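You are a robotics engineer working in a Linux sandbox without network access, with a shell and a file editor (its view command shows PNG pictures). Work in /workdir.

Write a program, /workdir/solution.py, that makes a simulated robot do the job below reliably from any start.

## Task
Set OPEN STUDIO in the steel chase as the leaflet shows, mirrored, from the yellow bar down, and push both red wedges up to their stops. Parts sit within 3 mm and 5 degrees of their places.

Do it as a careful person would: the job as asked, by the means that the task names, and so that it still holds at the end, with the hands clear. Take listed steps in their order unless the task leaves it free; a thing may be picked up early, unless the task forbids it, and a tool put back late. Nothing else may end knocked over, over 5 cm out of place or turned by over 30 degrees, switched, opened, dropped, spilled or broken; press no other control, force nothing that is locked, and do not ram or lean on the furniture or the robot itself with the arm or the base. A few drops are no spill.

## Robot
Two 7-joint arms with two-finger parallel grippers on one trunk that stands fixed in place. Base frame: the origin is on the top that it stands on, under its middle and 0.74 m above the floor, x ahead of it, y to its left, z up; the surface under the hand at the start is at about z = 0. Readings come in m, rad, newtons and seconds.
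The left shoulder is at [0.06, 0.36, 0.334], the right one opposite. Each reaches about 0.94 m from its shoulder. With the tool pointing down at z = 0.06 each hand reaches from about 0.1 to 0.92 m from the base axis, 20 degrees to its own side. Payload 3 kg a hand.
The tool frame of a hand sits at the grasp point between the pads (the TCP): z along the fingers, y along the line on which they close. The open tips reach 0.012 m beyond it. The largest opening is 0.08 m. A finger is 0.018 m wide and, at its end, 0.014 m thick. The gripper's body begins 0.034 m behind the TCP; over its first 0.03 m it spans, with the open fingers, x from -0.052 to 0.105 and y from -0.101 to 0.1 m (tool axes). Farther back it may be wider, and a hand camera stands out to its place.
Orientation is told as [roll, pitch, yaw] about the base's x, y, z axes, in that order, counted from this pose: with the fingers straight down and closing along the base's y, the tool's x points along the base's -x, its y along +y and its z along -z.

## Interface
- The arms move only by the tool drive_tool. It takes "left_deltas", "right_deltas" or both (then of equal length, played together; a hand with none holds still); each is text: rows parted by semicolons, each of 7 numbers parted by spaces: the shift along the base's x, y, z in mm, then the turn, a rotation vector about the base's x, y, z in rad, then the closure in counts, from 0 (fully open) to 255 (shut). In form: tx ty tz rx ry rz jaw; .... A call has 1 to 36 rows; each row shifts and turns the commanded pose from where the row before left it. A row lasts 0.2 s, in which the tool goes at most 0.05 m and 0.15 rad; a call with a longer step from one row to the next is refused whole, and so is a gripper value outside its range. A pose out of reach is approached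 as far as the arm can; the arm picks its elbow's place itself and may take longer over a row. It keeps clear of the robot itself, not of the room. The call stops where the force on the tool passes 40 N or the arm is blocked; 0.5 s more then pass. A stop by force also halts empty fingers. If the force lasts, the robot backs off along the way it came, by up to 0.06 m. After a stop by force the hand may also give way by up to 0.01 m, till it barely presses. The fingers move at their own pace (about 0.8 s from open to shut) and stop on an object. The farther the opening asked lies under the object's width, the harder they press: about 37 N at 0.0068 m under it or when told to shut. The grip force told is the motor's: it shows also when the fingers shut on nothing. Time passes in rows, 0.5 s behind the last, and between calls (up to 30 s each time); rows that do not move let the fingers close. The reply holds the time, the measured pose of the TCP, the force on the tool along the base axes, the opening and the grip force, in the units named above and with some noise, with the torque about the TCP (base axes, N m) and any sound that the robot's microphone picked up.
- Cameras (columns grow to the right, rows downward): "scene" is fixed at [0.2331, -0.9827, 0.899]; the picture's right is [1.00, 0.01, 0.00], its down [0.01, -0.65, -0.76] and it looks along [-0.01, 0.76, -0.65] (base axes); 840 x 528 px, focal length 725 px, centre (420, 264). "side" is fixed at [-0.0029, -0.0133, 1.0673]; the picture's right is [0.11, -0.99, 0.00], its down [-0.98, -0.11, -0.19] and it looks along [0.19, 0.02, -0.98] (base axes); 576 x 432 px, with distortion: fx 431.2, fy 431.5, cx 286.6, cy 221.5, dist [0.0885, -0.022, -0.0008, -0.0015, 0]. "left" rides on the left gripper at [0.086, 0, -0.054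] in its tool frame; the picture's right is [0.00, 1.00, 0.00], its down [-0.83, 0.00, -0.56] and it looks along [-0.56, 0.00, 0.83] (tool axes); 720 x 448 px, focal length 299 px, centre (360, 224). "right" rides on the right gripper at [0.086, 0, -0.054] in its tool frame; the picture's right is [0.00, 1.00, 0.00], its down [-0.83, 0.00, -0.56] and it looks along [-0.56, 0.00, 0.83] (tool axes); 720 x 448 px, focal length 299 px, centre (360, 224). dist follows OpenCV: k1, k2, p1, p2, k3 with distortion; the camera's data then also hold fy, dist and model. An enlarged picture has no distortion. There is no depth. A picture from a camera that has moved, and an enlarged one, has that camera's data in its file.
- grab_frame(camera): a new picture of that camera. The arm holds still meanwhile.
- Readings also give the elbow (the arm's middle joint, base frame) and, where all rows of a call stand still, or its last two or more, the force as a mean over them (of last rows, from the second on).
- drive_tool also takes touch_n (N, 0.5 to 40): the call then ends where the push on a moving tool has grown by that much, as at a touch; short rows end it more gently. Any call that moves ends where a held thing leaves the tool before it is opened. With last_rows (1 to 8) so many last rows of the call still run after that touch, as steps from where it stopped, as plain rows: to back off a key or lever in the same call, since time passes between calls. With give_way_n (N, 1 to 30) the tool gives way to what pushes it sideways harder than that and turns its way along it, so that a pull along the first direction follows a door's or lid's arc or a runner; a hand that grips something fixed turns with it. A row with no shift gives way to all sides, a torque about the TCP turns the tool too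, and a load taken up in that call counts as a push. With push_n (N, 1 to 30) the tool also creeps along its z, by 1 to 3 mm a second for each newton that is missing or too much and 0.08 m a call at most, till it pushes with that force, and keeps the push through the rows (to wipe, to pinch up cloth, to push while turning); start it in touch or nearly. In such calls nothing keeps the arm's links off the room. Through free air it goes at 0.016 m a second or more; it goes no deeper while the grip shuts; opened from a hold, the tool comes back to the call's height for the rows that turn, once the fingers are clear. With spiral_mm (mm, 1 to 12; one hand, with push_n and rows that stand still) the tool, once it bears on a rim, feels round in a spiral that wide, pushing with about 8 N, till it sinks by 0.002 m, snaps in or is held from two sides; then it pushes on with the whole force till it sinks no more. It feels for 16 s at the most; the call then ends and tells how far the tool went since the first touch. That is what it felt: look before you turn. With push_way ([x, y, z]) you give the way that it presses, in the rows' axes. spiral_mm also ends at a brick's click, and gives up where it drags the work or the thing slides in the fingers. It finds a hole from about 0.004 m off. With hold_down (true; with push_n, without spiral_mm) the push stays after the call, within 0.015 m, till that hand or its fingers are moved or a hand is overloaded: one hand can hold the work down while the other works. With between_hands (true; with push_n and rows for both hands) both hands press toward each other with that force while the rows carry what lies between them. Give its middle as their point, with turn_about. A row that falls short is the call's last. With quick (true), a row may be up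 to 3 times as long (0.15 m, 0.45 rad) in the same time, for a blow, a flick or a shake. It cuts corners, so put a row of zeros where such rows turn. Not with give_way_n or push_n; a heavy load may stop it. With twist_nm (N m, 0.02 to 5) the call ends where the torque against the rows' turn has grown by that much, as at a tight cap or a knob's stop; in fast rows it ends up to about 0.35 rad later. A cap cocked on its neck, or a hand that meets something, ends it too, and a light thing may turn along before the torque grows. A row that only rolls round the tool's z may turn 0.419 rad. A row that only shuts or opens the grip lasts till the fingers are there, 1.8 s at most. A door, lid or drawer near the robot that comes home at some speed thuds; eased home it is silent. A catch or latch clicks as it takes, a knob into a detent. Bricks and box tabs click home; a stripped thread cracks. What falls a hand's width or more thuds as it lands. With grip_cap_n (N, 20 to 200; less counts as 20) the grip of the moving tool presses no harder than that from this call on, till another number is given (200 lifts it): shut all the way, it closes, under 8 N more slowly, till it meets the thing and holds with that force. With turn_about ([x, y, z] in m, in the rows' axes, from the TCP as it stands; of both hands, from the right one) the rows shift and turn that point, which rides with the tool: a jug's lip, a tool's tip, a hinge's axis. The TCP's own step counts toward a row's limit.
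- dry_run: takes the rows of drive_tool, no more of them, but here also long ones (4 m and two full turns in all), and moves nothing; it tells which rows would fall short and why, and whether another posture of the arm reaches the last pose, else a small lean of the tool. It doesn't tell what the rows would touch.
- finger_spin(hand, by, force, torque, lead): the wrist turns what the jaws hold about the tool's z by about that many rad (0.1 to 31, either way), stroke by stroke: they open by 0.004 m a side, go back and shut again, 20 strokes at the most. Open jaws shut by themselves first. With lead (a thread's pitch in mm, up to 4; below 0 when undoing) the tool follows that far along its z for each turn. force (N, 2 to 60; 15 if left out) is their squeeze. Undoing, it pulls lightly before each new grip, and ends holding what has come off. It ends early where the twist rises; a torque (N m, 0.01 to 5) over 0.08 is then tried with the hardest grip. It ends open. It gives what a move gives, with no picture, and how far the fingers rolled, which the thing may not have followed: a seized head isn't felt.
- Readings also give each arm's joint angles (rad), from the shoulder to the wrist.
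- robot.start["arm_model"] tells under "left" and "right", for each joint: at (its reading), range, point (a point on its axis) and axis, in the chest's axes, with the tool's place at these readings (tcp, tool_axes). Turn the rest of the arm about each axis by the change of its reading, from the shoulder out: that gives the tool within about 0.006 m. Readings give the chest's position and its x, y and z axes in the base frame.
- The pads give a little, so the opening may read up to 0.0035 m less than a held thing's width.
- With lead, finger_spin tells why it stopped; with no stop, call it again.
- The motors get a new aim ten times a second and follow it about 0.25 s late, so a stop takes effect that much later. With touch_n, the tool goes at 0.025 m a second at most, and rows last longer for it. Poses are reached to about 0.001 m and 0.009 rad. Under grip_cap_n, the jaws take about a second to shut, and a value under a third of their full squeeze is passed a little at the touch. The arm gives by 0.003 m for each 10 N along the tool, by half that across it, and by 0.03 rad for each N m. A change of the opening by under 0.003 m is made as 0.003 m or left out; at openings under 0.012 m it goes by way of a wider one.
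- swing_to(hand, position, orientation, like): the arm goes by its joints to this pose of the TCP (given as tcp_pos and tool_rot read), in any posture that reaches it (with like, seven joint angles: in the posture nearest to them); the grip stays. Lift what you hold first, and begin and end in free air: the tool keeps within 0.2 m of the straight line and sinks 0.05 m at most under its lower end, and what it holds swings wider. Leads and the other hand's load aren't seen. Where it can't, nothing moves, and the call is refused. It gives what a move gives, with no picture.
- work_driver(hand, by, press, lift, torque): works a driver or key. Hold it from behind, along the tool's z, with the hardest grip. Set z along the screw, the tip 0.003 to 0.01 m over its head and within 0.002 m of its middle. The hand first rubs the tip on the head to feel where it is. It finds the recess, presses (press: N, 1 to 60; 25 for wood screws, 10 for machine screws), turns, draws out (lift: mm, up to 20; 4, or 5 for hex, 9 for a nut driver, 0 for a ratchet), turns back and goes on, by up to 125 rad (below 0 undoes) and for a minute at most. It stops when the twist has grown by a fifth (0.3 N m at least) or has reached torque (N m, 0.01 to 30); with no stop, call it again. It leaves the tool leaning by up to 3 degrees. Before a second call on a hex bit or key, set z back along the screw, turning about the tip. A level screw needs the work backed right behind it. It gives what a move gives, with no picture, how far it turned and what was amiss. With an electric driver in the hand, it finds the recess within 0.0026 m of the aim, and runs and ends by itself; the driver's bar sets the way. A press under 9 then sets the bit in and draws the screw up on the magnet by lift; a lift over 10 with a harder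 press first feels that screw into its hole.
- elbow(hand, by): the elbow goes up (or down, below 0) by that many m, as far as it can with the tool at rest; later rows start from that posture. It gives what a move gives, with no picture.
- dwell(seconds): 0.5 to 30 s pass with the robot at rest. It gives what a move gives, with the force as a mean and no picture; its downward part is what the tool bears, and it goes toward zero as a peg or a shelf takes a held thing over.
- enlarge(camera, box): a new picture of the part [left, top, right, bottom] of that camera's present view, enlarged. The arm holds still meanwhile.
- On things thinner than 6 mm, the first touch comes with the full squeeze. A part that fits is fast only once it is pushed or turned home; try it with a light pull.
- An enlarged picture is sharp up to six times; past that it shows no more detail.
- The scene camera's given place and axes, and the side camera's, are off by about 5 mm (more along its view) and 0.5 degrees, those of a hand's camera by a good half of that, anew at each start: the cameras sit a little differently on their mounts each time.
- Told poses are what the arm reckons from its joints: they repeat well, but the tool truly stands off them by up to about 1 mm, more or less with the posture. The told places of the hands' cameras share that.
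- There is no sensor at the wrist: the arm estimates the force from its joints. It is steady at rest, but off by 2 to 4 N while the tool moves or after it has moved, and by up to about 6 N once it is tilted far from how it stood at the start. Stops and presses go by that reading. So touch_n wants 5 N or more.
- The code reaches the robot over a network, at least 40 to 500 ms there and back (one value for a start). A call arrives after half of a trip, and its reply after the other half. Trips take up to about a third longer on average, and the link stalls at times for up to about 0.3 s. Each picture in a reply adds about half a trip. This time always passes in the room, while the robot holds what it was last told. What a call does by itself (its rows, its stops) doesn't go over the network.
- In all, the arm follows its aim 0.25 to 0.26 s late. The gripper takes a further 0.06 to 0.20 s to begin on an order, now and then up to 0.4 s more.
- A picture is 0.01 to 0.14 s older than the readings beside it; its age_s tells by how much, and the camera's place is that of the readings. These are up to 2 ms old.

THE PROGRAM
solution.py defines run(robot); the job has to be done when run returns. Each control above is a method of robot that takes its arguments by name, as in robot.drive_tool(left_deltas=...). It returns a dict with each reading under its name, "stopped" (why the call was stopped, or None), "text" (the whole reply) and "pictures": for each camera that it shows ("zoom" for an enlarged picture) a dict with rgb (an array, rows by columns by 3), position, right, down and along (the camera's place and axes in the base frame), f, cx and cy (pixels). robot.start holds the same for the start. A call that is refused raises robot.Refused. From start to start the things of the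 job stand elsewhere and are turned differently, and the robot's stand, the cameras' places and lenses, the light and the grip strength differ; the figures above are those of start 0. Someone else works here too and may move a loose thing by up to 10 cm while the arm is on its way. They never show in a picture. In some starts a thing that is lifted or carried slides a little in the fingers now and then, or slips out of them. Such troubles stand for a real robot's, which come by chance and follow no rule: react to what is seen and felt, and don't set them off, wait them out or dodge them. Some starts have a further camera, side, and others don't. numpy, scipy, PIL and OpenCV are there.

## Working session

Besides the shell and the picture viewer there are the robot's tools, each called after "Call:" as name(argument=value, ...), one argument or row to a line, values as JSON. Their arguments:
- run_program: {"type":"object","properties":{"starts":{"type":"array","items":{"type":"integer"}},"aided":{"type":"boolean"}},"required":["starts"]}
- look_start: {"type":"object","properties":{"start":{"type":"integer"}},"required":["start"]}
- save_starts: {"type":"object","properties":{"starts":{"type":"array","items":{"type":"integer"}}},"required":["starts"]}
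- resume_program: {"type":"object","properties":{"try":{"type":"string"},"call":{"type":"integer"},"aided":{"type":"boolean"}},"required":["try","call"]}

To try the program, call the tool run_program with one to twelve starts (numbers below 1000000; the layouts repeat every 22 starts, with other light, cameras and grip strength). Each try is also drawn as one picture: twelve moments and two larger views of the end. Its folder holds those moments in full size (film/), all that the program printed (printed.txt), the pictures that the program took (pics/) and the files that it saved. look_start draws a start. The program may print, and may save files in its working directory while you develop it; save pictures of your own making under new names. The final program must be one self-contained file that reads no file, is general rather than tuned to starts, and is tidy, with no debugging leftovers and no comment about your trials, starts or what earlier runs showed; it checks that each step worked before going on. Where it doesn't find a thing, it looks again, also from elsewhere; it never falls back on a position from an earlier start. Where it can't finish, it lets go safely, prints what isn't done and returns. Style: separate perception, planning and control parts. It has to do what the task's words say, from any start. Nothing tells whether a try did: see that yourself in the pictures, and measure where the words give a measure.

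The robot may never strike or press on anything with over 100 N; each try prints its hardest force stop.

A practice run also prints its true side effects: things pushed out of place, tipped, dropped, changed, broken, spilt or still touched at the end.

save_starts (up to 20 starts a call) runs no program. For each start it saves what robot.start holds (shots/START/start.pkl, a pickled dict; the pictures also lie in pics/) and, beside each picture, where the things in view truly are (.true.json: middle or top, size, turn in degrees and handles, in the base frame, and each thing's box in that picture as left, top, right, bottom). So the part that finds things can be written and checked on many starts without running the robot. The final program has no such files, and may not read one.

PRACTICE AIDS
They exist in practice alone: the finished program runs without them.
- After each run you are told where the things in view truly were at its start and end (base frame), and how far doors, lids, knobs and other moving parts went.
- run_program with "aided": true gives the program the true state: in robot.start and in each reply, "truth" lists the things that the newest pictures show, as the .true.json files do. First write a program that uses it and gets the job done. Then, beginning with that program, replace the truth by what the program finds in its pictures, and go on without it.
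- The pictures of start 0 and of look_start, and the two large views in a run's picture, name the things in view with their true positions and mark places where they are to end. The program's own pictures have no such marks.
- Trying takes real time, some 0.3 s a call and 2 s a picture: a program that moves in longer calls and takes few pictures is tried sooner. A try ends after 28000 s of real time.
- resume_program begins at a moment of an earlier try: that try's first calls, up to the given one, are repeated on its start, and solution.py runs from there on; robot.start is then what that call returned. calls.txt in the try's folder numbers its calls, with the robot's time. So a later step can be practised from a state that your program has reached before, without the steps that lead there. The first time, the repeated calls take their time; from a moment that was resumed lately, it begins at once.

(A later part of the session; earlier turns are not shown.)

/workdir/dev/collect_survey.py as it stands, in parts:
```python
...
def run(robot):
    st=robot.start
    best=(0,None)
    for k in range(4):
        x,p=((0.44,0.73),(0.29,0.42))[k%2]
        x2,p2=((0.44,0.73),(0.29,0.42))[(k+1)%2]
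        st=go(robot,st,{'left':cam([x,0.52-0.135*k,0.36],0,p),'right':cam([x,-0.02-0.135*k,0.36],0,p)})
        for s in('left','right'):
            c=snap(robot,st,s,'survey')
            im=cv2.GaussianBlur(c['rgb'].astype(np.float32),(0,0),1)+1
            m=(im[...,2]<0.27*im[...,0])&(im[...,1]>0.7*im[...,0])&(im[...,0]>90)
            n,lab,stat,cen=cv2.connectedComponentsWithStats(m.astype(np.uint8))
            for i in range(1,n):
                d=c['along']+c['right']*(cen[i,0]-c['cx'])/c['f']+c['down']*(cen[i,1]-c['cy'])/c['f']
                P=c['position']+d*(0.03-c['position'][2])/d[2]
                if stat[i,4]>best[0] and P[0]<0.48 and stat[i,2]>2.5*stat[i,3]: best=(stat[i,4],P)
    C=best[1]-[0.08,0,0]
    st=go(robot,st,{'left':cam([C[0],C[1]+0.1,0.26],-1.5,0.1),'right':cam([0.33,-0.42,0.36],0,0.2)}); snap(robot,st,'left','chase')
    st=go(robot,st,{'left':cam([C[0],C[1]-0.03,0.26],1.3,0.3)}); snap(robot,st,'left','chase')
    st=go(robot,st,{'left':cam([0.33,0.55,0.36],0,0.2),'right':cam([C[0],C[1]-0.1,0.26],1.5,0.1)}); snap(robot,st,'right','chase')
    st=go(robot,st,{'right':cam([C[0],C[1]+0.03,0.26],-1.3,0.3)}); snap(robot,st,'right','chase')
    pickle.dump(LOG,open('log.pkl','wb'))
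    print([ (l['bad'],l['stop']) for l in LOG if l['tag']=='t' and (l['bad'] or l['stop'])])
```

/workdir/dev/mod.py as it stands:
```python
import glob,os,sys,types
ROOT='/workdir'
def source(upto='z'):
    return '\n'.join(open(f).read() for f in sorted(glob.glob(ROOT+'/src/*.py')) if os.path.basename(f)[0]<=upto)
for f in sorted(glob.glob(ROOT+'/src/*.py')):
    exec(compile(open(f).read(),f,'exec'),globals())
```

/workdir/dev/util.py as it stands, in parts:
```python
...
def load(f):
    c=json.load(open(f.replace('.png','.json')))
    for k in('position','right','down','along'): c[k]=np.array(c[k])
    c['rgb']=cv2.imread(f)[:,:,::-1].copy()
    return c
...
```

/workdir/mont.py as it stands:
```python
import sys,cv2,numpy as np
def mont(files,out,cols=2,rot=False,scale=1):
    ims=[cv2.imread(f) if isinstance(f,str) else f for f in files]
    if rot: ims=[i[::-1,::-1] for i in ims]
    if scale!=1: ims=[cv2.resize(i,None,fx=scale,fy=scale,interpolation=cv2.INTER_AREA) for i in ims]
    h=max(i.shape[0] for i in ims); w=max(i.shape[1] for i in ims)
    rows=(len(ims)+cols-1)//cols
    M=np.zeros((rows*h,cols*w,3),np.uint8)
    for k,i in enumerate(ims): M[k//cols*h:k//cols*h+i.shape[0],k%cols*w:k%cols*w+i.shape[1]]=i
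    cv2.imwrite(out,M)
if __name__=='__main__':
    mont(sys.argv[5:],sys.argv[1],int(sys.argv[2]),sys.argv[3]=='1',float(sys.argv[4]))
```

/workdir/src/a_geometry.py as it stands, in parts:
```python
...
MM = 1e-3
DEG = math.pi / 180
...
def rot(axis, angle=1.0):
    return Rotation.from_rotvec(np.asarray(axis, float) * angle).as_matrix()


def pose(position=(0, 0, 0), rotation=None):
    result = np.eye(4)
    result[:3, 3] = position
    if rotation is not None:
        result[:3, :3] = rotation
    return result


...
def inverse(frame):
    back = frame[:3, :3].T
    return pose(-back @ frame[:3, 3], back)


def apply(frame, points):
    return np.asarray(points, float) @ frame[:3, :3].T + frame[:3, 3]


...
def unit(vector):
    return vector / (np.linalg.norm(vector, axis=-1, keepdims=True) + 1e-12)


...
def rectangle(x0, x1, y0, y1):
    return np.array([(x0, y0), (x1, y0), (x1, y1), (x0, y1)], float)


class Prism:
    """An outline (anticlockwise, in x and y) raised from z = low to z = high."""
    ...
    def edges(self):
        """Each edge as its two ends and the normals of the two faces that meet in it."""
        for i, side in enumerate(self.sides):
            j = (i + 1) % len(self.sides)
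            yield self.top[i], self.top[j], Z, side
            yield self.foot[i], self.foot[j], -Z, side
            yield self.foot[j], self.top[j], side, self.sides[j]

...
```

Call:
run_program(
  starts=[0,18,10,13],
)

```text
start 0: the program ran to its end; ended at 36 s after 20 calls; force stops 0; side effects: none; picture: runs/008_start0/film.png
truly, at the start (base frame, m): spacing block middle [0.409, -0.148, 0.021], turned -80.0 degrees; letter o sort middle [0.437, 0.163, 0.024], turned 94.0 degrees; letter p sort middle [0.473, 0.356, 0.02], turned 129.0 degrees; letter e sort middle [0.123, 0.172, 0.012], turned -171.0 degrees; letter n sort middle [0.379, 0.439, 0.018], turned -120.0 degrees; spacing block middle [0.397, -0.068, 0.021], turned -115.0 degrees; letter s sort middle [0.43, 0.051, 0.024], turned -4.0 degrees; letter t sort middle [0.153, 0.269, 0.014], turned 157.0 degrees; letter u sort middle [0.351, 0.197, 0.024], turned -169.0 degrees; letter d sort middle [0.433, 0.273, 0.024], turned 156.0 degrees; letter i sort middle [0.143, 0.012, 0.012], turned 50.0 degrees; letter o sort middle [0.36, 0.316, 0.024], turned 115.0 degrees; reglet strip middle [0.139, -0.231, 0.008], turned 71.0 degrees; stepped foot stick middle [0.272, -0.18, 0.019], turned -90.0 degrees; quoin wedge middle [0.386, -0.242, 0.023], turned 145.0 degrees; quoin wedge middle [0.323, -0.321, 0.017], turned 72.0 degrees
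truly, at the end (base frame, m): spacing block middle [0.409, -0.148, 0.021], turned -80.0 degrees; letter o sort middle [0.437, 0.163, 0.024], turned 94.0 degrees; letter p sort middle [0.473, 0.356, 0.02], turned 129.0 degrees; letter e sort middle [0.123, 0.172, 0.012], turned -171.0 degrees; letter n sort middle [0.379, 0.439, 0.018], turned -120.0 degrees; spacing block middle [0.397, -0.068, 0.021], turned -115.0 degrees; letter s sort middle [0.43, 0.051, 0.024], turned -4.0 degrees; letter t sort middle [0.153, 0.269, 0.014], turned 157.0 degrees; letter u sort middle [0.351, 0.197, 0.024], turned -169.0 degrees; letter d sort middle [0.433, 0.273, 0.024], turned 156.0 degrees; letter i sort middle [0.143, 0.012, 0.012], turned 50.0 degrees; letter o sort middle [0.36, 0.316, 0.024], turned 115.0 degrees; reglet strip middle [0.139, -0.231, 0.008], turned 71.0 degrees; stepped foot stick middle [0.272, -0.18, 0.019], turned -90.0 degrees; quoin wedge middle [0.386, -0.242, 0.023], turned 145.0 degrees; quoin wedge middle [0.323, -0.321, 0.017], turned 72.0 degrees
[]

start 18: the program ran to its end; ended at 25 s after 20 calls; force stops 0; side effects: none; picture: runs/008_start18/film.png
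truly, at the start (base frame, m): spacing block middle [0.304, 0.027, 0.021], turned -91.0 degrees; letter o sort middle [0.283, 0.296, 0.024], turned 3.0 degrees; letter p sort middle [0.469, 0.434, 0.021], turned -140.0 degrees; letter e sort middle [0.152, 0.207, 0.017], turned -127.0 degrees; letter n sort middle [0.295, 0.537, 0.019], turned 37.0 degrees; spacing block middle [0.344, 0.326, 0.021], turned -180.0 degrees; letter s sort middle [0.486, 0.184, 0.014], turned 57.0 degrees; letter t sort middle [0.151, 0.521, 0.014], turned -64.0 degrees; letter u sort middle [0.429, 0.053, 0.024], turned -102.0 degrees; letter d sort middle [0.473, 0.309, 0.02], turned -144.0 degrees; letter i sort middle [0.128, 0.445, 0.012], turned -83.0 degrees; letter o sort middle [0.357, 0.41, 0.024], turned -120.0 degrees; reglet strip middle [0.137, -0.115, 0.005], turned 115.0 degrees; stepped foot stick middle [0.272, -0.08, 0.019], turned -90.0 degrees; quoin wedge middle [0.329, -0.077, 0.023], turned -19.0 degrees; quoin wedge middle [0.456, -0.211, 0.019], turned 115.0 degrees
truly, at the end (base frame, m): spacing block middle [0.304, 0.027, 0.021], turned -91.0 degrees; letter o sort middle [0.283, 0.296, 0.024], turned 3.0 degrees; letter p sort middle [0.469, 0.434, 0.021], turned -140.0 degrees; letter e sort middle [0.152, 0.207, 0.017], turned -127.0 degrees; letter n sort middle [0.295, 0.537, 0.019], turned 37.0 degrees; spacing block middle [0.344, 0.326, 0.021], turned -180.0 degrees; letter s sort middle [0.486, 0.184, 0.014], turned 57.0 degrees; letter t sort middle [0.151, 0.521, 0.014], turned -64.0 degrees; letter u sort middle [0.429, 0.053, 0.024], turned -102.0 degrees; letter d sort middle [0.473, 0.309, 0.02], turned -144.0 degrees; letter i sort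 middle [0.128, 0.445, 0.012], turned -83.0 degrees; letter o sort middle [0.357, 0.41, 0.024], turned -120.0 degrees; reglet strip middle [0.137, -0.115, 0.005], turned 115.0 degrees; stepped foot stick middle [0.272, -0.08, 0.019], turned -90.0 degrees; quoin wedge middle [0.329, -0.077, 0.023], turned -19.0 degrees; quoin wedge middle [0.456, -0.211, 0.019], turned 115.0 degrees
[]

start 10: the program ran to its end; ended at 34 s after 20 calls; force stops 0; side effects: none; picture: runs/008_start10/film.png
truly, at the start (base frame, m): spacing block middle [0.471, -0.201, 0.017], turned -35.0 degrees; letter o sort middle [0.436, -0.101, 0.024], turned -34.0 degrees; letter p sort middle [0.477, 0.268, 0.018], turned 34.0 degrees; letter e sort middle [0.139, 0.081, 0.012], turned -111.0 degrees; letter n sort middle [0.289, 0.285, 0.024], turned 169.0 degrees; spacing block middle [0.389, -0.162, 0.021], turned 109.0 degrees; letter s sort middle [0.418, 0.146, 0.024], turned -44.0 degrees; letter t sort middle [0.147, 0.281, 0.014], turned 21.0 degrees; letter u sort middle [0.451, 0.002, 0.024], turned 155.0 degrees; letter d sort middle [0.475, 0.1, 0.012], turned 180.0 degrees; letter i sort middle [0.221, 0.136, 0.024], turned 97.0 degrees; letter o sort middle [0.307, 0.219, 0.024], turned -87.0 degrees; reglet strip middle [0.124, -0.174, 0.008], turned -60.0 degrees; stepped foot stick middle [0.272, -0.28, 0.019], turned -90.0 degrees; quoin wedge middle [0.288, -0.415, 0.018], turned 153.0 degrees; quoin wedge middle [0.475, -0.327, 0.017], turned 170.0 degrees
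truly, at the end (base frame, m): spacing block middle [0.471, -0.201, 0.017], turned -35.0 degrees; letter o sort middle [0.436, -0.101, 0.024], turned -34.0 degrees; letter p sort middle [0.477, 0.268, 0.018], turned 34.0 degrees; letter e sort middle [0.139, 0.081, 0.012], turned -111.0 degrees; letter n sort middle [0.289, 0.285, 0.024], turned 169.0 degrees; spacing block middle [0.389, -0.162, 0.021], turned 109.0 degrees; letter s sort middle [0.418, 0.146, 0.024], turned -44.0 degrees; letter t sort middle [0.147, 0.281, 0.014], turned 21.0 degrees; letter u sort middle [0.451, 0.002, 0.024], turned 155.0 degrees; letter d sort middle [0.475, 0.1, 0.012], turned 180.0 degrees; letter i sort middle [0.221, 0.136, 0.024], turned 97.0 degrees; letter o sort middle [0.307, 0.219, 0.024], turned -87.0 degrees; reglet strip middle [0.124, -0.174, 0.008], turned -60.0 degrees; stepped foot stick middle [0.272, -0.28, 0.019], turned -90.0 degrees; quoin wedge middle [0.288, -0.415, 0.018], turned 153.0 degrees; quoin wedge middle [0.475, -0.327, 0.017], turned 170.0 degrees
[]

start 13: the program ran to its end; ended at 25 s after 20 calls; force stops 0; side effects: none; picture: runs/008_start13/film.png
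truly, at the start (base frame, m): spacing block middle [0.273, -0.094, 0.021], turned -155.0 degrees; letter o sort middle [0.321, 0.251, 0.024], turned -90.0 degrees; letter p sort middle [0.31, 0.327, 0.024], turned -64.0 degrees; letter e sort middle [0.134, 0.126, 0.012], turned -2.0 degrees; letter n sort middle [0.458, 0.327, 0.024], turned 133.0 degrees; spacing block middle [0.475, -0.146, 0.016], turned -139.0 degrees; letter s sort middle [0.429, 0.114, 0.024], turned -153.0 degrees; letter t sort middle [0.222, 0.244, 0.024], turned -160.0 degrees; letter u sort middle [0.424, -0.03, 0.024], turned 177.0 degrees; letter d sort middle [0.441, 0.253, 0.024], turned 5.0 degrees; letter i sort middle [0.135, 0.005, 0.012], turned -79.0 degrees; letter o sort middle [0.306, 0.416, 0.024], turned -44.0 degrees; reglet strip middle [0.162, -0.126, 0.018], turned -25.0 degrees; stepped foot stick middle [0.314, -0.298, 0.019], turned 5.0 degrees; quoin wedge middle [0.402, -0.218, 0.023], turned 23.0 degrees; quoin wedge middle [0.283, -0.216, 0.023], turned -100.0 degrees
truly, at the end (base frame, m): spacing block middle [0.273, -0.094, 0.021], turned -155.0 degrees; letter o sort middle [0.321, 0.251, 0.024], turned -90.0 degrees; letter p sort middle [0.31, 0.327, 0.024], turned -64.0 degrees; letter e sort middle [0.134, 0.126, 0.012], turned -2.0 degrees; letter n sort middle [0.458, 0.327, 0.024], turned 133.0 degrees; spacing block middle [0.475, -0.146, 0.016], turned -139.0 degrees; letter s sort middle [0.429, 0.114, 0.024], turned -153.0 degrees; letter t sort middle [0.222, 0.244, 0.024], turned -160.0 degrees; letter u sort middle [0.424, -0.03, 0.024], turned 177.0 degrees; letter d sort middle [0.441, 0.253, 0.024], turned 5.0 degrees; letter i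 sort middle [0.135, 0.005, 0.012], turned -79.0 degrees; letter o sort middle [0.306, 0.416, 0.024], turned -44.0 degrees; reglet strip middle [0.162, -0.126, 0.018], turned -25.0 degrees; stepped foot stick middle [0.314, -0.298, 0.019], turned 5.0 degrees; quoin wedge middle [0.402, -0.218, 0.023], turned 23.0 degrees; quoin wedge middle [0.283, -0.216, 0.023], turned -100.0 degrees
[]
```

```bash
cd /workdir; ls -d runs/*; python3 - <<'E'
import pickle,glob,os
from mont import mont
for f in sorted(glob.glob('runs/*/log.pkl'))[-4:]:
    L=pickle.load(open(f,'rb'))
    print(f,os.path.getmtime(f)%10000,[(l['n'],l['sim'],round(l['real'],1)) if l['tag']=='t' else round(l['real'],1) for l in L])
L=pickle.load(open(sorted(glob.glob('runs/*start18/log.pkl'))[-1],'rb'))
S=[l['pic']['rgb'][::-1,::-1,::-1].copy() for l in L if l['tag']!='t']
mont([S[i] for i in (0,2,4,6,1,3,5,7,8)],'pics/a.png',3,scale=0.75)
E
```

```text
runs/002_start1
runs/004_start0
runs/005_start0
runs/006_start0
runs/007_start0
runs/008_start0
runs/008_start10
runs/008_start13
runs/008_start18
runs/008_start0/log.pkl 9694.123086690903 [(7, 3.0, 2.8), 2.5, 1.8, (4, 6.9, 2.8), 2.8, 1.9, (4, 10.9, 2.5), 1.8, 2.0, (4, 14.3, 2.7), 1.9, 2.0, (11, 19.8, 3.6), 2.4, (20, 25.4, 4.8), 2.2, (11, 29.4, 3.3), 2.1, (20, 35.1, 5.0), 2.2]
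runs/008_start10/log.pkl 9696.343086957932 [(9, 3.3, 3.1), 3.1, 1.9, (4, 6.5, 2.4), 2.2, 1.6, (4, 9.8, 2.5), 1.6, 1.5, (4, 13.0, 2.4), 2.1, 1.5, (11, 17.7, 3.4), 1.6, (20, 23.0, 4.6), 1.5, (12, 27.4, 4.2), 1.7, (20, 33.5, 5.3), 2.1]
runs/008_start13/log.pkl 9685.403086423874 [(6, 2.5, 2.3), 1.7, 1.3, (4, 4.9, 2.4), 1.5, 1.4, (4, 7.3, 2.6), 1.5, 1.4, (4, 9.9, 2.3), 1.5, 1.4, (11, 12.9, 2.9), 2.0, (20, 17.5, 4.1), 1.4, (11, 20.6, 2.7), 1.8, (20, 25.2, 4.4), 1.4]
runs/008_start18/log.pkl 9687.035465240479 [(6, 1.8, 1.7), 1.7, 1.3, (4, 3.5, 1.8), 1.4, 1.1, (4, 5.8, 2.2), 2.0, 1.3, (4, 8.2, 2.3), 1.4, 1.4, (11, 11.9, 3.6), 2.0, (20, 16.6, 4.2), 1.3, (13, 19.9, 3.3), 1.7, (20, 24.6, 4.7), 1.5]
```

View /workdir/pics/a.png

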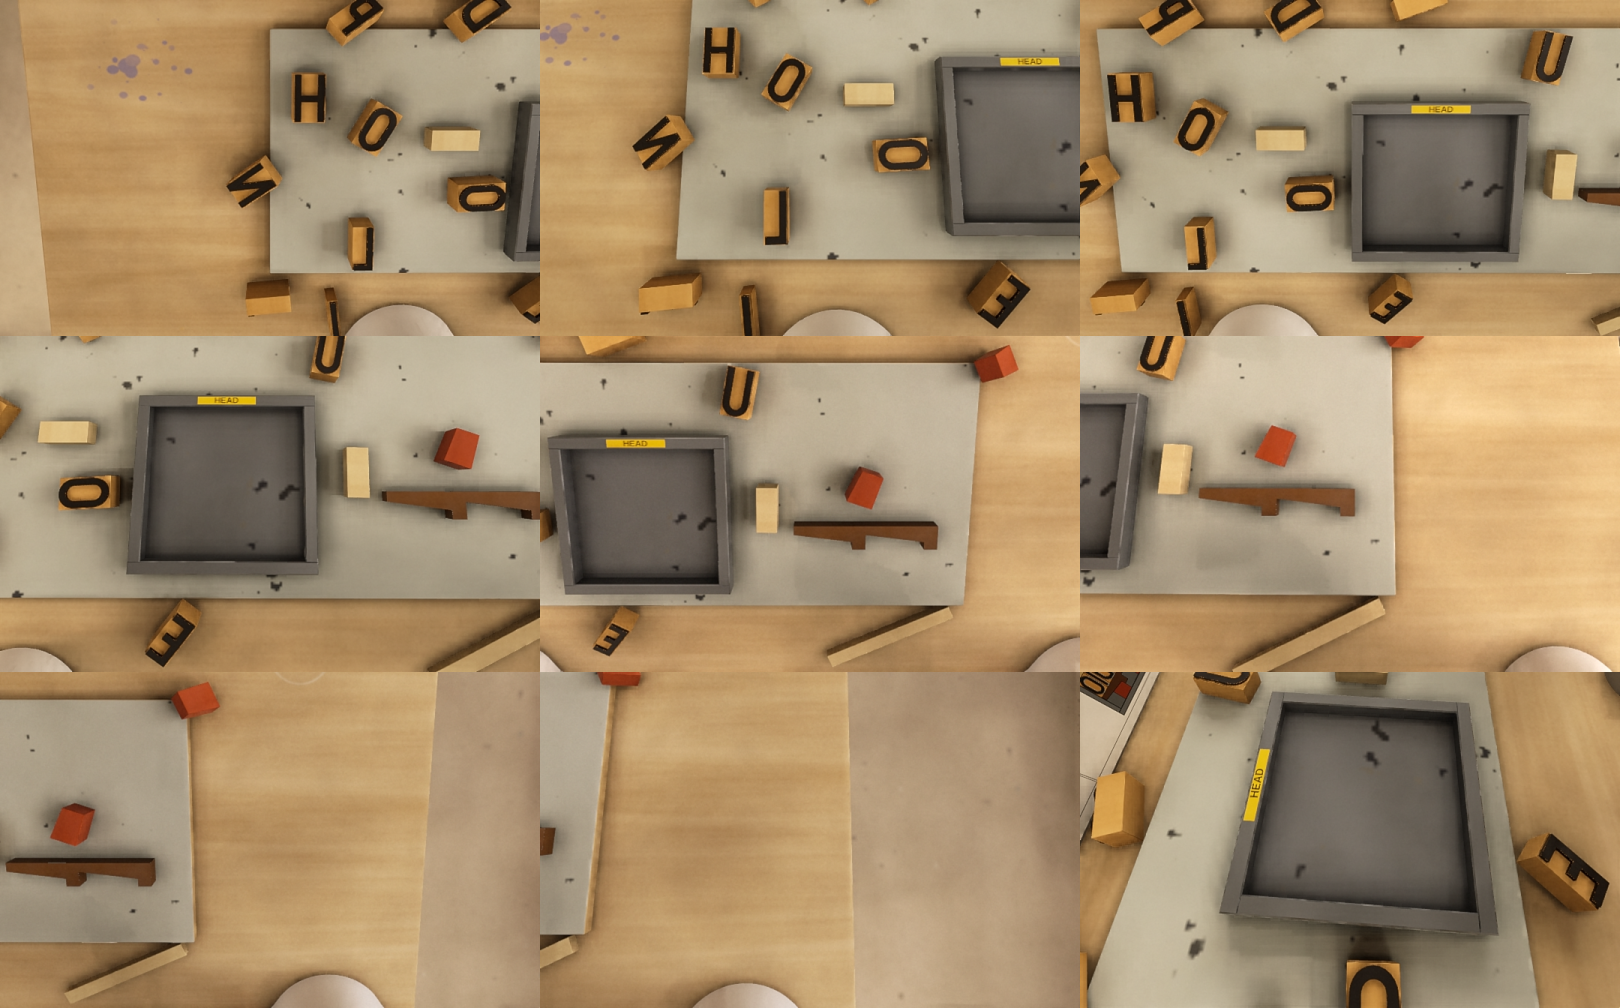

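```bash
cd /workdir
python3 - <<'E'
import pickle,glob,os,cv2,numpy as np
from mont import mont
out=[]
for s,i in((18,1),(10,3),(13,6),(0,6)):
    L=pickle.load(open(sorted(glob.glob(f'runs/008*start{s}/log.pkl'))[-1],'rb'))
    S=[l['pic']['rgb'][::-1,::-1] for l in L if l['tag']!='t']
    im=cv2.GaussianBlur(S[i].astype(np.float32),(0,0),1.0)+4
    lg=np.log(im)
    a=lg[...,0]-lg[...,2]; b=lg[...,1]-(lg[...,0]+lg[...,2])/2
    H,xe,ye=np.histogram2d(b.ravel(),a.ravel(),bins=(224,360),range=((-0.25,0.25),(-0.2,1.8)))
    H=cv2.applyColorMap((np.log1p(H)*30).clip(0,255).astype(np.uint8),cv2.COLORMAP_JET)
    f=lambda x:cv2.resize(cv2.applyColorMap((x*255).clip(0,255).astype(np.uint8),cv2.COLORMAP_TURBO),(360,224),interpolation=cv2.INTER_AREA)
    out+=[cv2.resize(S[i][...,::-1],(360,224),interpolation=cv2.INTER_AREA),f((a+0.2)/1.8),f((b+0.1)/0.3),H]
mont(out,'pics/a.png',4)
E
```

```text
(no output)
```

View /workdir/pics/a.png

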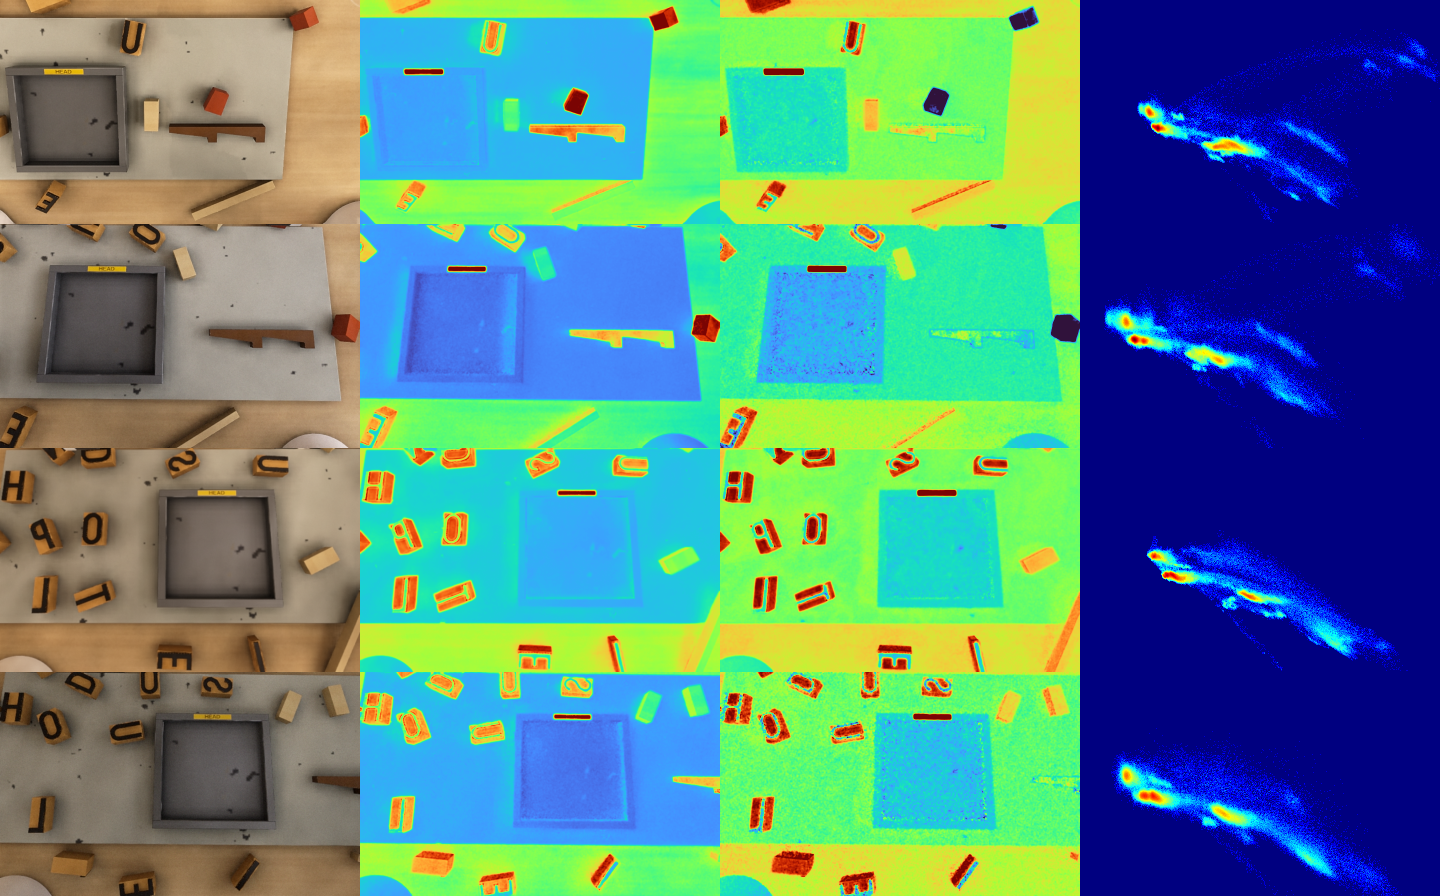

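```bash
cd /workdir; cat > dev/calib.py <<'E'
import sys,pickle; sys.path.insert(0,'/workdir/dev')
from mod import *
class V:
    def __init__(s,p):
        s.told=pose(p['position'],Rotation.from_matrix(np.column_stack([p['right'],p['down'],p['along']])).as_matrix())
        s.f=p['f']; s.c=np.array([p['cx'],p['cy']])-0.5; s.rgb=p['rgb']
        s.im=np.log(cv2.GaussianBlur(p['rgb'].astype(np.float32),(0,0),0.8)+12)
    def frame(s,m): return s.told@pose(m[:3],rot(m[3:6]))
    def proj(s,P,m):
        c=apply(inverse(s.frame(m)),P); return c[:,:2]/c[:,2:]*s.f+s.c
def segs_fit(views,model,x0,free,prior,radii,verbose=False,draw=None):
    x=np.array(x0,float)
    for rad in radii:
        obs=[]
        for v in views:
            eye=v.frame(x)[:3,3]
            E=model(x)
            for k,(a,b,n1,n2) in enumerate(E):
                if max(n1@(eye-a),n2@(eye-a))<0.004: continue
                t=np.linspace(0.1,0.9,max(3,int(np.linalg.norm(b-a)/0.003)))
                P=a+t[:,None]*(b-a); uv=v.proj(P,x); d=unit(uv[-1]-uv[0]); n=np.array([-d[1],d[0]])
                if np.linalg.norm(uv[-1]-uv[0])<6: continue
                sc=v.f/np.linalg.norm(P.mean(0)-eye); R=rad*sc+1
                o=np.arange(-R,R,0.25)
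                g=uv[:,None,None]+o[None,:,None,None]*n+np.array([-2,-1,0,1,2])[None,None,:,None]*d
                ok=((g>1)&(g<[718,446])).all((1,2,3))
                pr=np.stack([ndimage.map_coordinates(v.im[...,c],[g[...,1],g[...,0]],order=1,mode='nearest') for c in range(3)],-1).mean(2)
                s=np.linalg.norm(pr[:,4:]-pr[:,:-4],axis=-1)*np.exp(-0.5*(o[2:-2]/R)**2)
                i=s.argmax(1); ok&=(i>0)&(i<s.shape[1]-1)&(s.max(1)>0.05)
                if ok.sum(): obs.append((v,k,t[ok],uv[ok]@n+o[2:-2][i[ok]],n,sc))
        def res(y):
            z=x.copy(); z[free]=y; E=model(z)
            r=[(v.proj(E[k][0]+t[:,None]*(E[k][1]-E[k][0]),z)@n-m)/sc/MM for v,k,t,m,n,sc in obs]
            return np.concatenate(r+[(z-x0)[free]*np.array(prior)[free]])
        sol=least_squares(res,x[free],loss='cauchy',f_scale=max(0.25,rad/MM/3),x_scale=0.001,max_nfev=12); x[free]=sol.x
    print('median res mm',np.median(abs(sol.fun)).round(3),len(sol.fun))
    if draw:
        out=[]
        for v in views:
            im=cv2.resize(v.rgb[...,::-1],None,fx=2,fy=2); eye=v.frame(x)[:3,3]
            for a,b,n1,n2 in model(x):
                if max(n1@(eye-a),n2@(eye-a))<0: continue
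                for p in v.proj(a+np.linspace(0,1,25)[:,None]*(b-a),x): cv2.circle(im,tuple(int(round(q*2+.5)) for q in p),1,(0,255,0),-1)
            out.append(im)
        sys.path.insert(0,'/workdir'); from mont import mont; mont(out[:draw],'/workdir/pics/a.png',2,scale=0.55)
    return x
def world(T,edges): return [(apply(T,a),apply(T,b),T[:3,:3]@n1,T[:3,:3]@n2) for a,b,n1,n2 in edges]
if __name__=='__main__':
    L=pickle.load(open('/workdir/runs/007_start0/log.pkl','rb'))
    def chase(x):
        cx,cy,yaw,w,l,t,zt,zf,z0,lw,ll,t2=x[6:]
        T=pose([cx,cy,0],rot(Z,yaw))
        E=list(Prism(rectangle(-l/2-t2,l/2+t2,-w/2-t,w/2+t),z0,zt).edges())
        E=[e for i,e in enumerate(E) if i%3<2]
        for i,(a,b,n1,n2) in enumerate(Prism(rectangle(-l/2,l/2,-w/2,w/2),zf,zt).edges()):
            if i%3==0: E.append((a,b,Z,-n2))
            if i%3==1: E.append((a,b,-n2,-n2))
        E+=[e for i,e in enumerate(Prism(rectangle(l/2+t2/2-ll/2,l/2+t2/2+ll/2,-lw/2,lw/2),0,zt).edges()) if i%3==0]
        return world(T,E)
    x0=np.r_[np.zeros(6),0.276,0.06,0,0.159,0.152,0.012,0.031,0.015,0.012,0.06,0.009,0.012]
    vs=[V(l['pic']) for l in L if l['tag']=='chase']
    pr=[100]*3+[60]*3+[1]*12
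    x=segs_fit(vs,chase,x0,list(range(9)),pr,[0.006,0.004,0.003])
    x=segs_fit(vs,chase,x,list(range(18)),pr,[0.003,0.002,0.001,0.0007],draw=4)
    print((x*1000).round(2))
    m=x[:6]
    x2=segs_fit([V(l['pic']) for l in L if l['tag']=='after'],chase,x,[6,7,8],pr,[0.004,0.002,0.001]); print((x2*1000).round(2)[6:9])
    def wedge(x):
        cx,cy,yaw,l,a,b,z0,z1=x[6:]
        return world(pose([cx,cy,0],rot(Z,yaw)),Prism([(-l/2,-a/2),(l/2,-a/2),(l/2,-a/2+b),(-l/2,a/2)],z0,z1).edges())
    vs=[V(l['pic']) for l in L if l['tag']=='wedge']
    x=np.r_[m,0.386,-0.242,145*DEG,0.036,0.028,0.0235,0.012,0.034]
    x=segs_fit(vs,wedge,x,list(range(6,14)),pr[:14],[0.003,0.002,0.001,0.0005]); print('wedge',(x[6:]*1000).round(2))
    def stick(x):
        cx,cy,yaw,l,a,b,c,s1,s2,s3,z0,z1,a2,b2=x[6:]
        h=0.0135
        o=[(-l/2,h),(-l/2,h-a),(s1,h-b),(s1,h-c),(s2,h-c),(s2,h-a2),(s3,h-b2),(s3,h-c),(l/2,h-c),(l/2,h)]
        return world(pose([cx,cy,0],rot(Z,yaw)),Prism(o,z0,z1).edges())
    vs=[V(l['pic']) for l in L if l['tag']=='stick']
    x=np.r_[m,0.272,-0.18,-90*DEG,0.157,0.01,0.018,0.027,-0.0145,0,0.064,0.012,0.026,0.01,0.018]
    x=segs_fit(vs,stick,x,list(range(6,20)),[1]*20,[0.002,0.0015,0.001,0.0005]); print('stick',(x[6:]*1000).round(2))
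    def let(x):
        cx,cy,yaw,w,l,z0,z1=x[6:]
        return world(pose([cx,cy,0],rot(Z,yaw)),Prism(rectangle(-w/2,w/2,-l/2,l/2),z0,z1).edges())
    vs=[V(l['pic']) for l in L if l['tag']=='S']
    x=np.r_[m,0.43,0.051,-4*DEG,0.028,0.05,0.012,0.032]
    x=segs_fit(vs,let,x,list(range(6,13)),[1]*13,[0.001,0.0007,0.0005,0.0005]); print('S',(x[6:]*1000).round(2))
    np.save('/workdir/dev/m0.npy',m)
E
python3 dev/calib.py
```

```text
median res mm 0.754 3643
median res mm 0.212 3381
[  2.69   2.69  -9.07   2.1  -16.    23.69 277.02  59.88 -28.26 166.83
 157.65  12.71  29.38  16.01  44.26  63.72  13.8   14.83]
median res mm 0.281 457
[277.26  60.53 -19.82]
median res mm 0.113 211
wedge [ 386.57 -241.48 2499.04   38.11   29.72   25.28   11.49   34.03]
median res mm 0.108 479
stick [ 2.72870e+02 -1.79420e+02 -1.59957e+03  1.56510e+02  1.10000e+01
  1.91100e+01  2.85900e+01 -1.47200e+01  9.60000e-01  6.57800e+01
  1.22700e+01  2.60000e+01  1.05900e+01  1.87900e+01]
median res mm 0.066 188
S [429.99  50.72 -99.67  29.73  52.27  11.96  33.15]
```

View /workdir/pics/a.png

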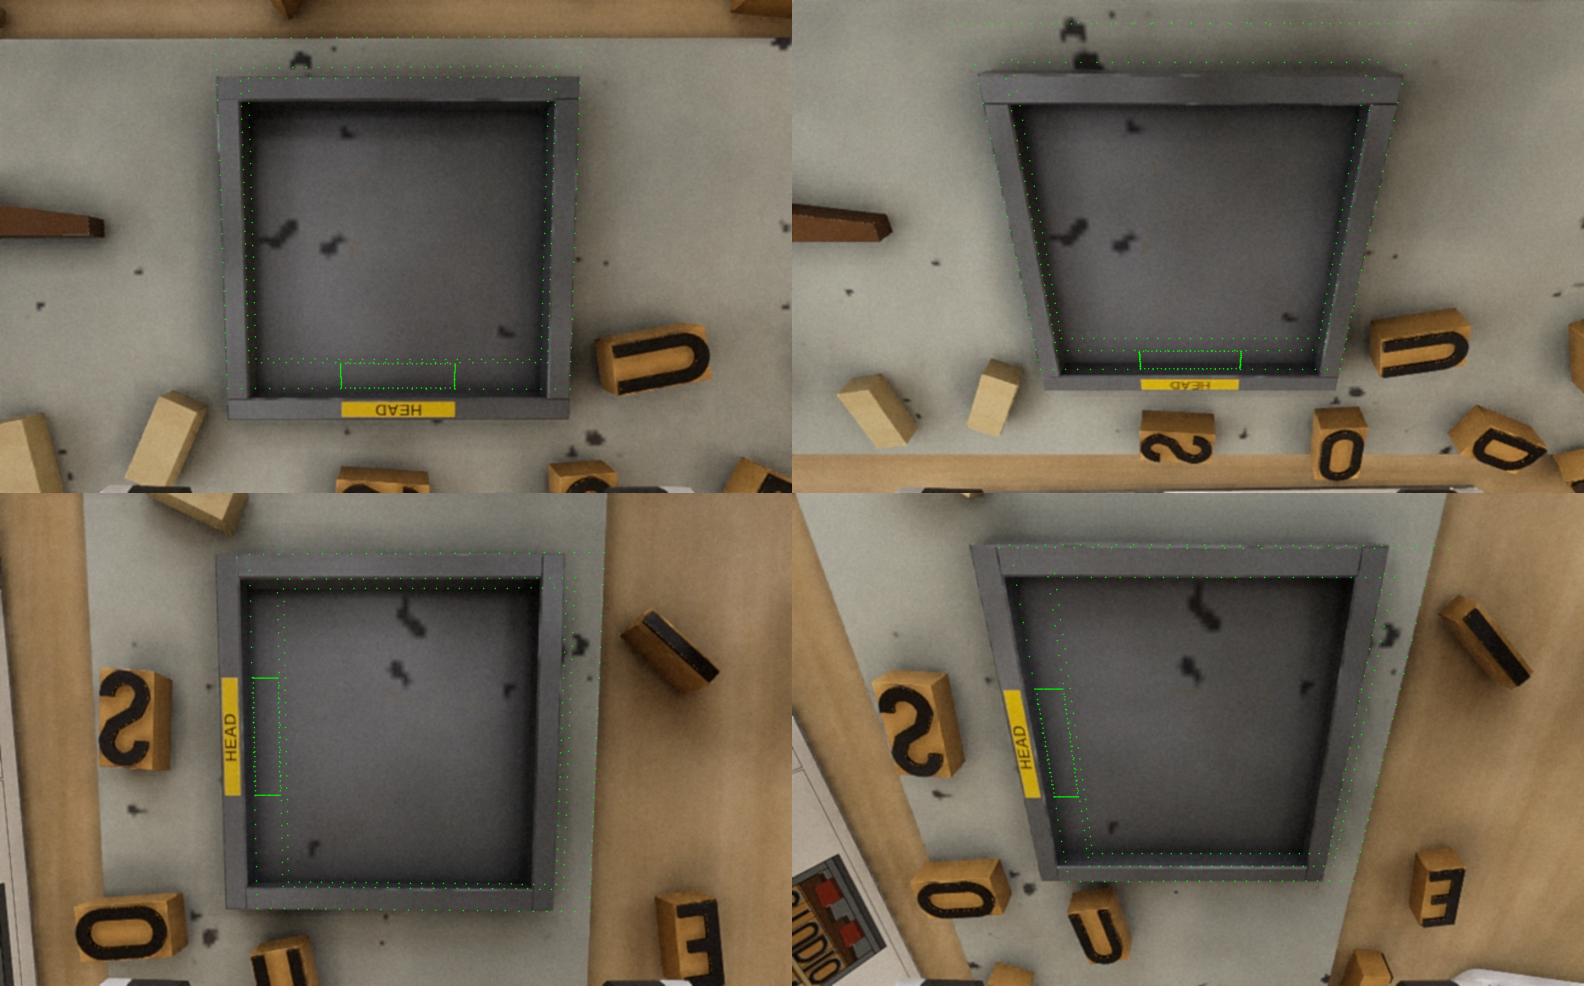

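```bash
cd /workdir; sed -i 's/0.276,0.06,0,0.159/0.291,0.06,0,0.159/; s/\[0.006,0.004,0.003\]/[0.004,0.003,0.002]/; s/\[0.003,0.002,0.001,0.0007\],draw=4/[0.0015,0.001,0.001,0.0007],draw=2/' dev/calib.py; sed -i '1a import numpy; numpy.set_printoptions(suppress=True,linewidth=200)' dev/calib.py; python3 dev/calib.py
```

```text
median res mm 0.588 5193
median res mm 0.181 4955
[  1.28   1.22   1.75   3.68  -7.56   6.45 295.55  59.52  -9.51 160.5  153.56  12.17  29.02  16.12  27.    61.51   7.52  12.35]
median res mm 0.186 678
[298.88  60.28  -2.83]
median res mm 0.08 210
wedge [ 386.62 -241.67 2519.91   36.3    28.34   23.95   12.27   33.85]
median res mm 0.086 527
stick [  272.38  -180.43 -1580.17   159.46     9.91    18.28    27.24   -14.88    -0.03    64.78    12.51    25.57    10.1     18.34]
median res mm 0.084 198
S [430.2   50.78 -82.11  28.27  50.43  12.76  33.05]
```

```bash
cd /workdir; python3 - <<'E'
import pickle,cv2,numpy as np
from mont import mont
L=pickle.load(open('runs/007_start0/log.pkl','rb'))
a=L[2]['pic']['rgb'];b=L[-1]['pic']['rgb']
g=lambda i:cv2.cvtColor(i,cv2.COLOR_RGB2GRAY)
m=np.dstack([g(a),g(a),g(b)])
z=cv2.imread('runs/005_start0/pics/033_zoom.png')[::-1,::-1]
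crop=cv2.resize(z[290:448,40:294],(720,448),interpolation=cv2.INTER_CUBIC)
mont([m,cv2.convertScaleAbs(crop,alpha=2.0)],'pics/a.png',2)
E
```

```text
(no output)
```

View /workdir/pics/a.png

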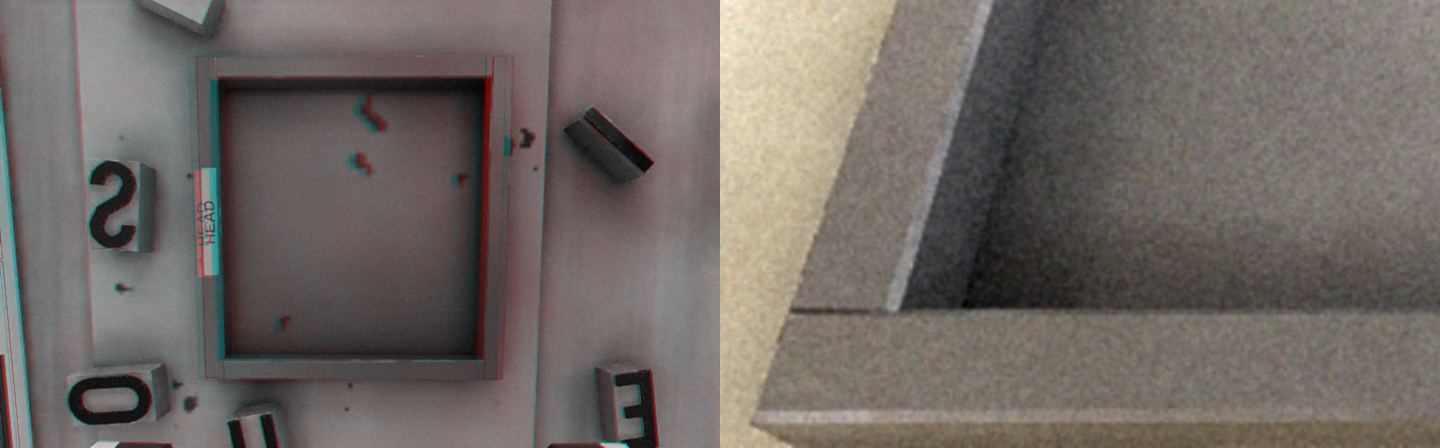

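```bash
cd /workdir
python3 - <<'E'
s=open('/workdir/dev/collect_survey.py').read()
s=s.replace("x,p=((0.44,0.73),(0.29,0.42))[k%2]","x,p=((0.42,0.64),(0.29,0.40))[k%2]").replace("0.52-0.135*k,0.36]","0.50-0.13*k,0.46]").replace("-0.02-0.135*k,0.36]","-0.02-0.13*k,0.46]")
s=s.replace("    print([ (l['bad']","    if 0: print([ (l['bad']")
open('/workdir/dev/collect_survey.py','w').write(s)
E
cat src/a_geometry.py dev/collect_survey.py > solution.py
```

```text
(no output)
```

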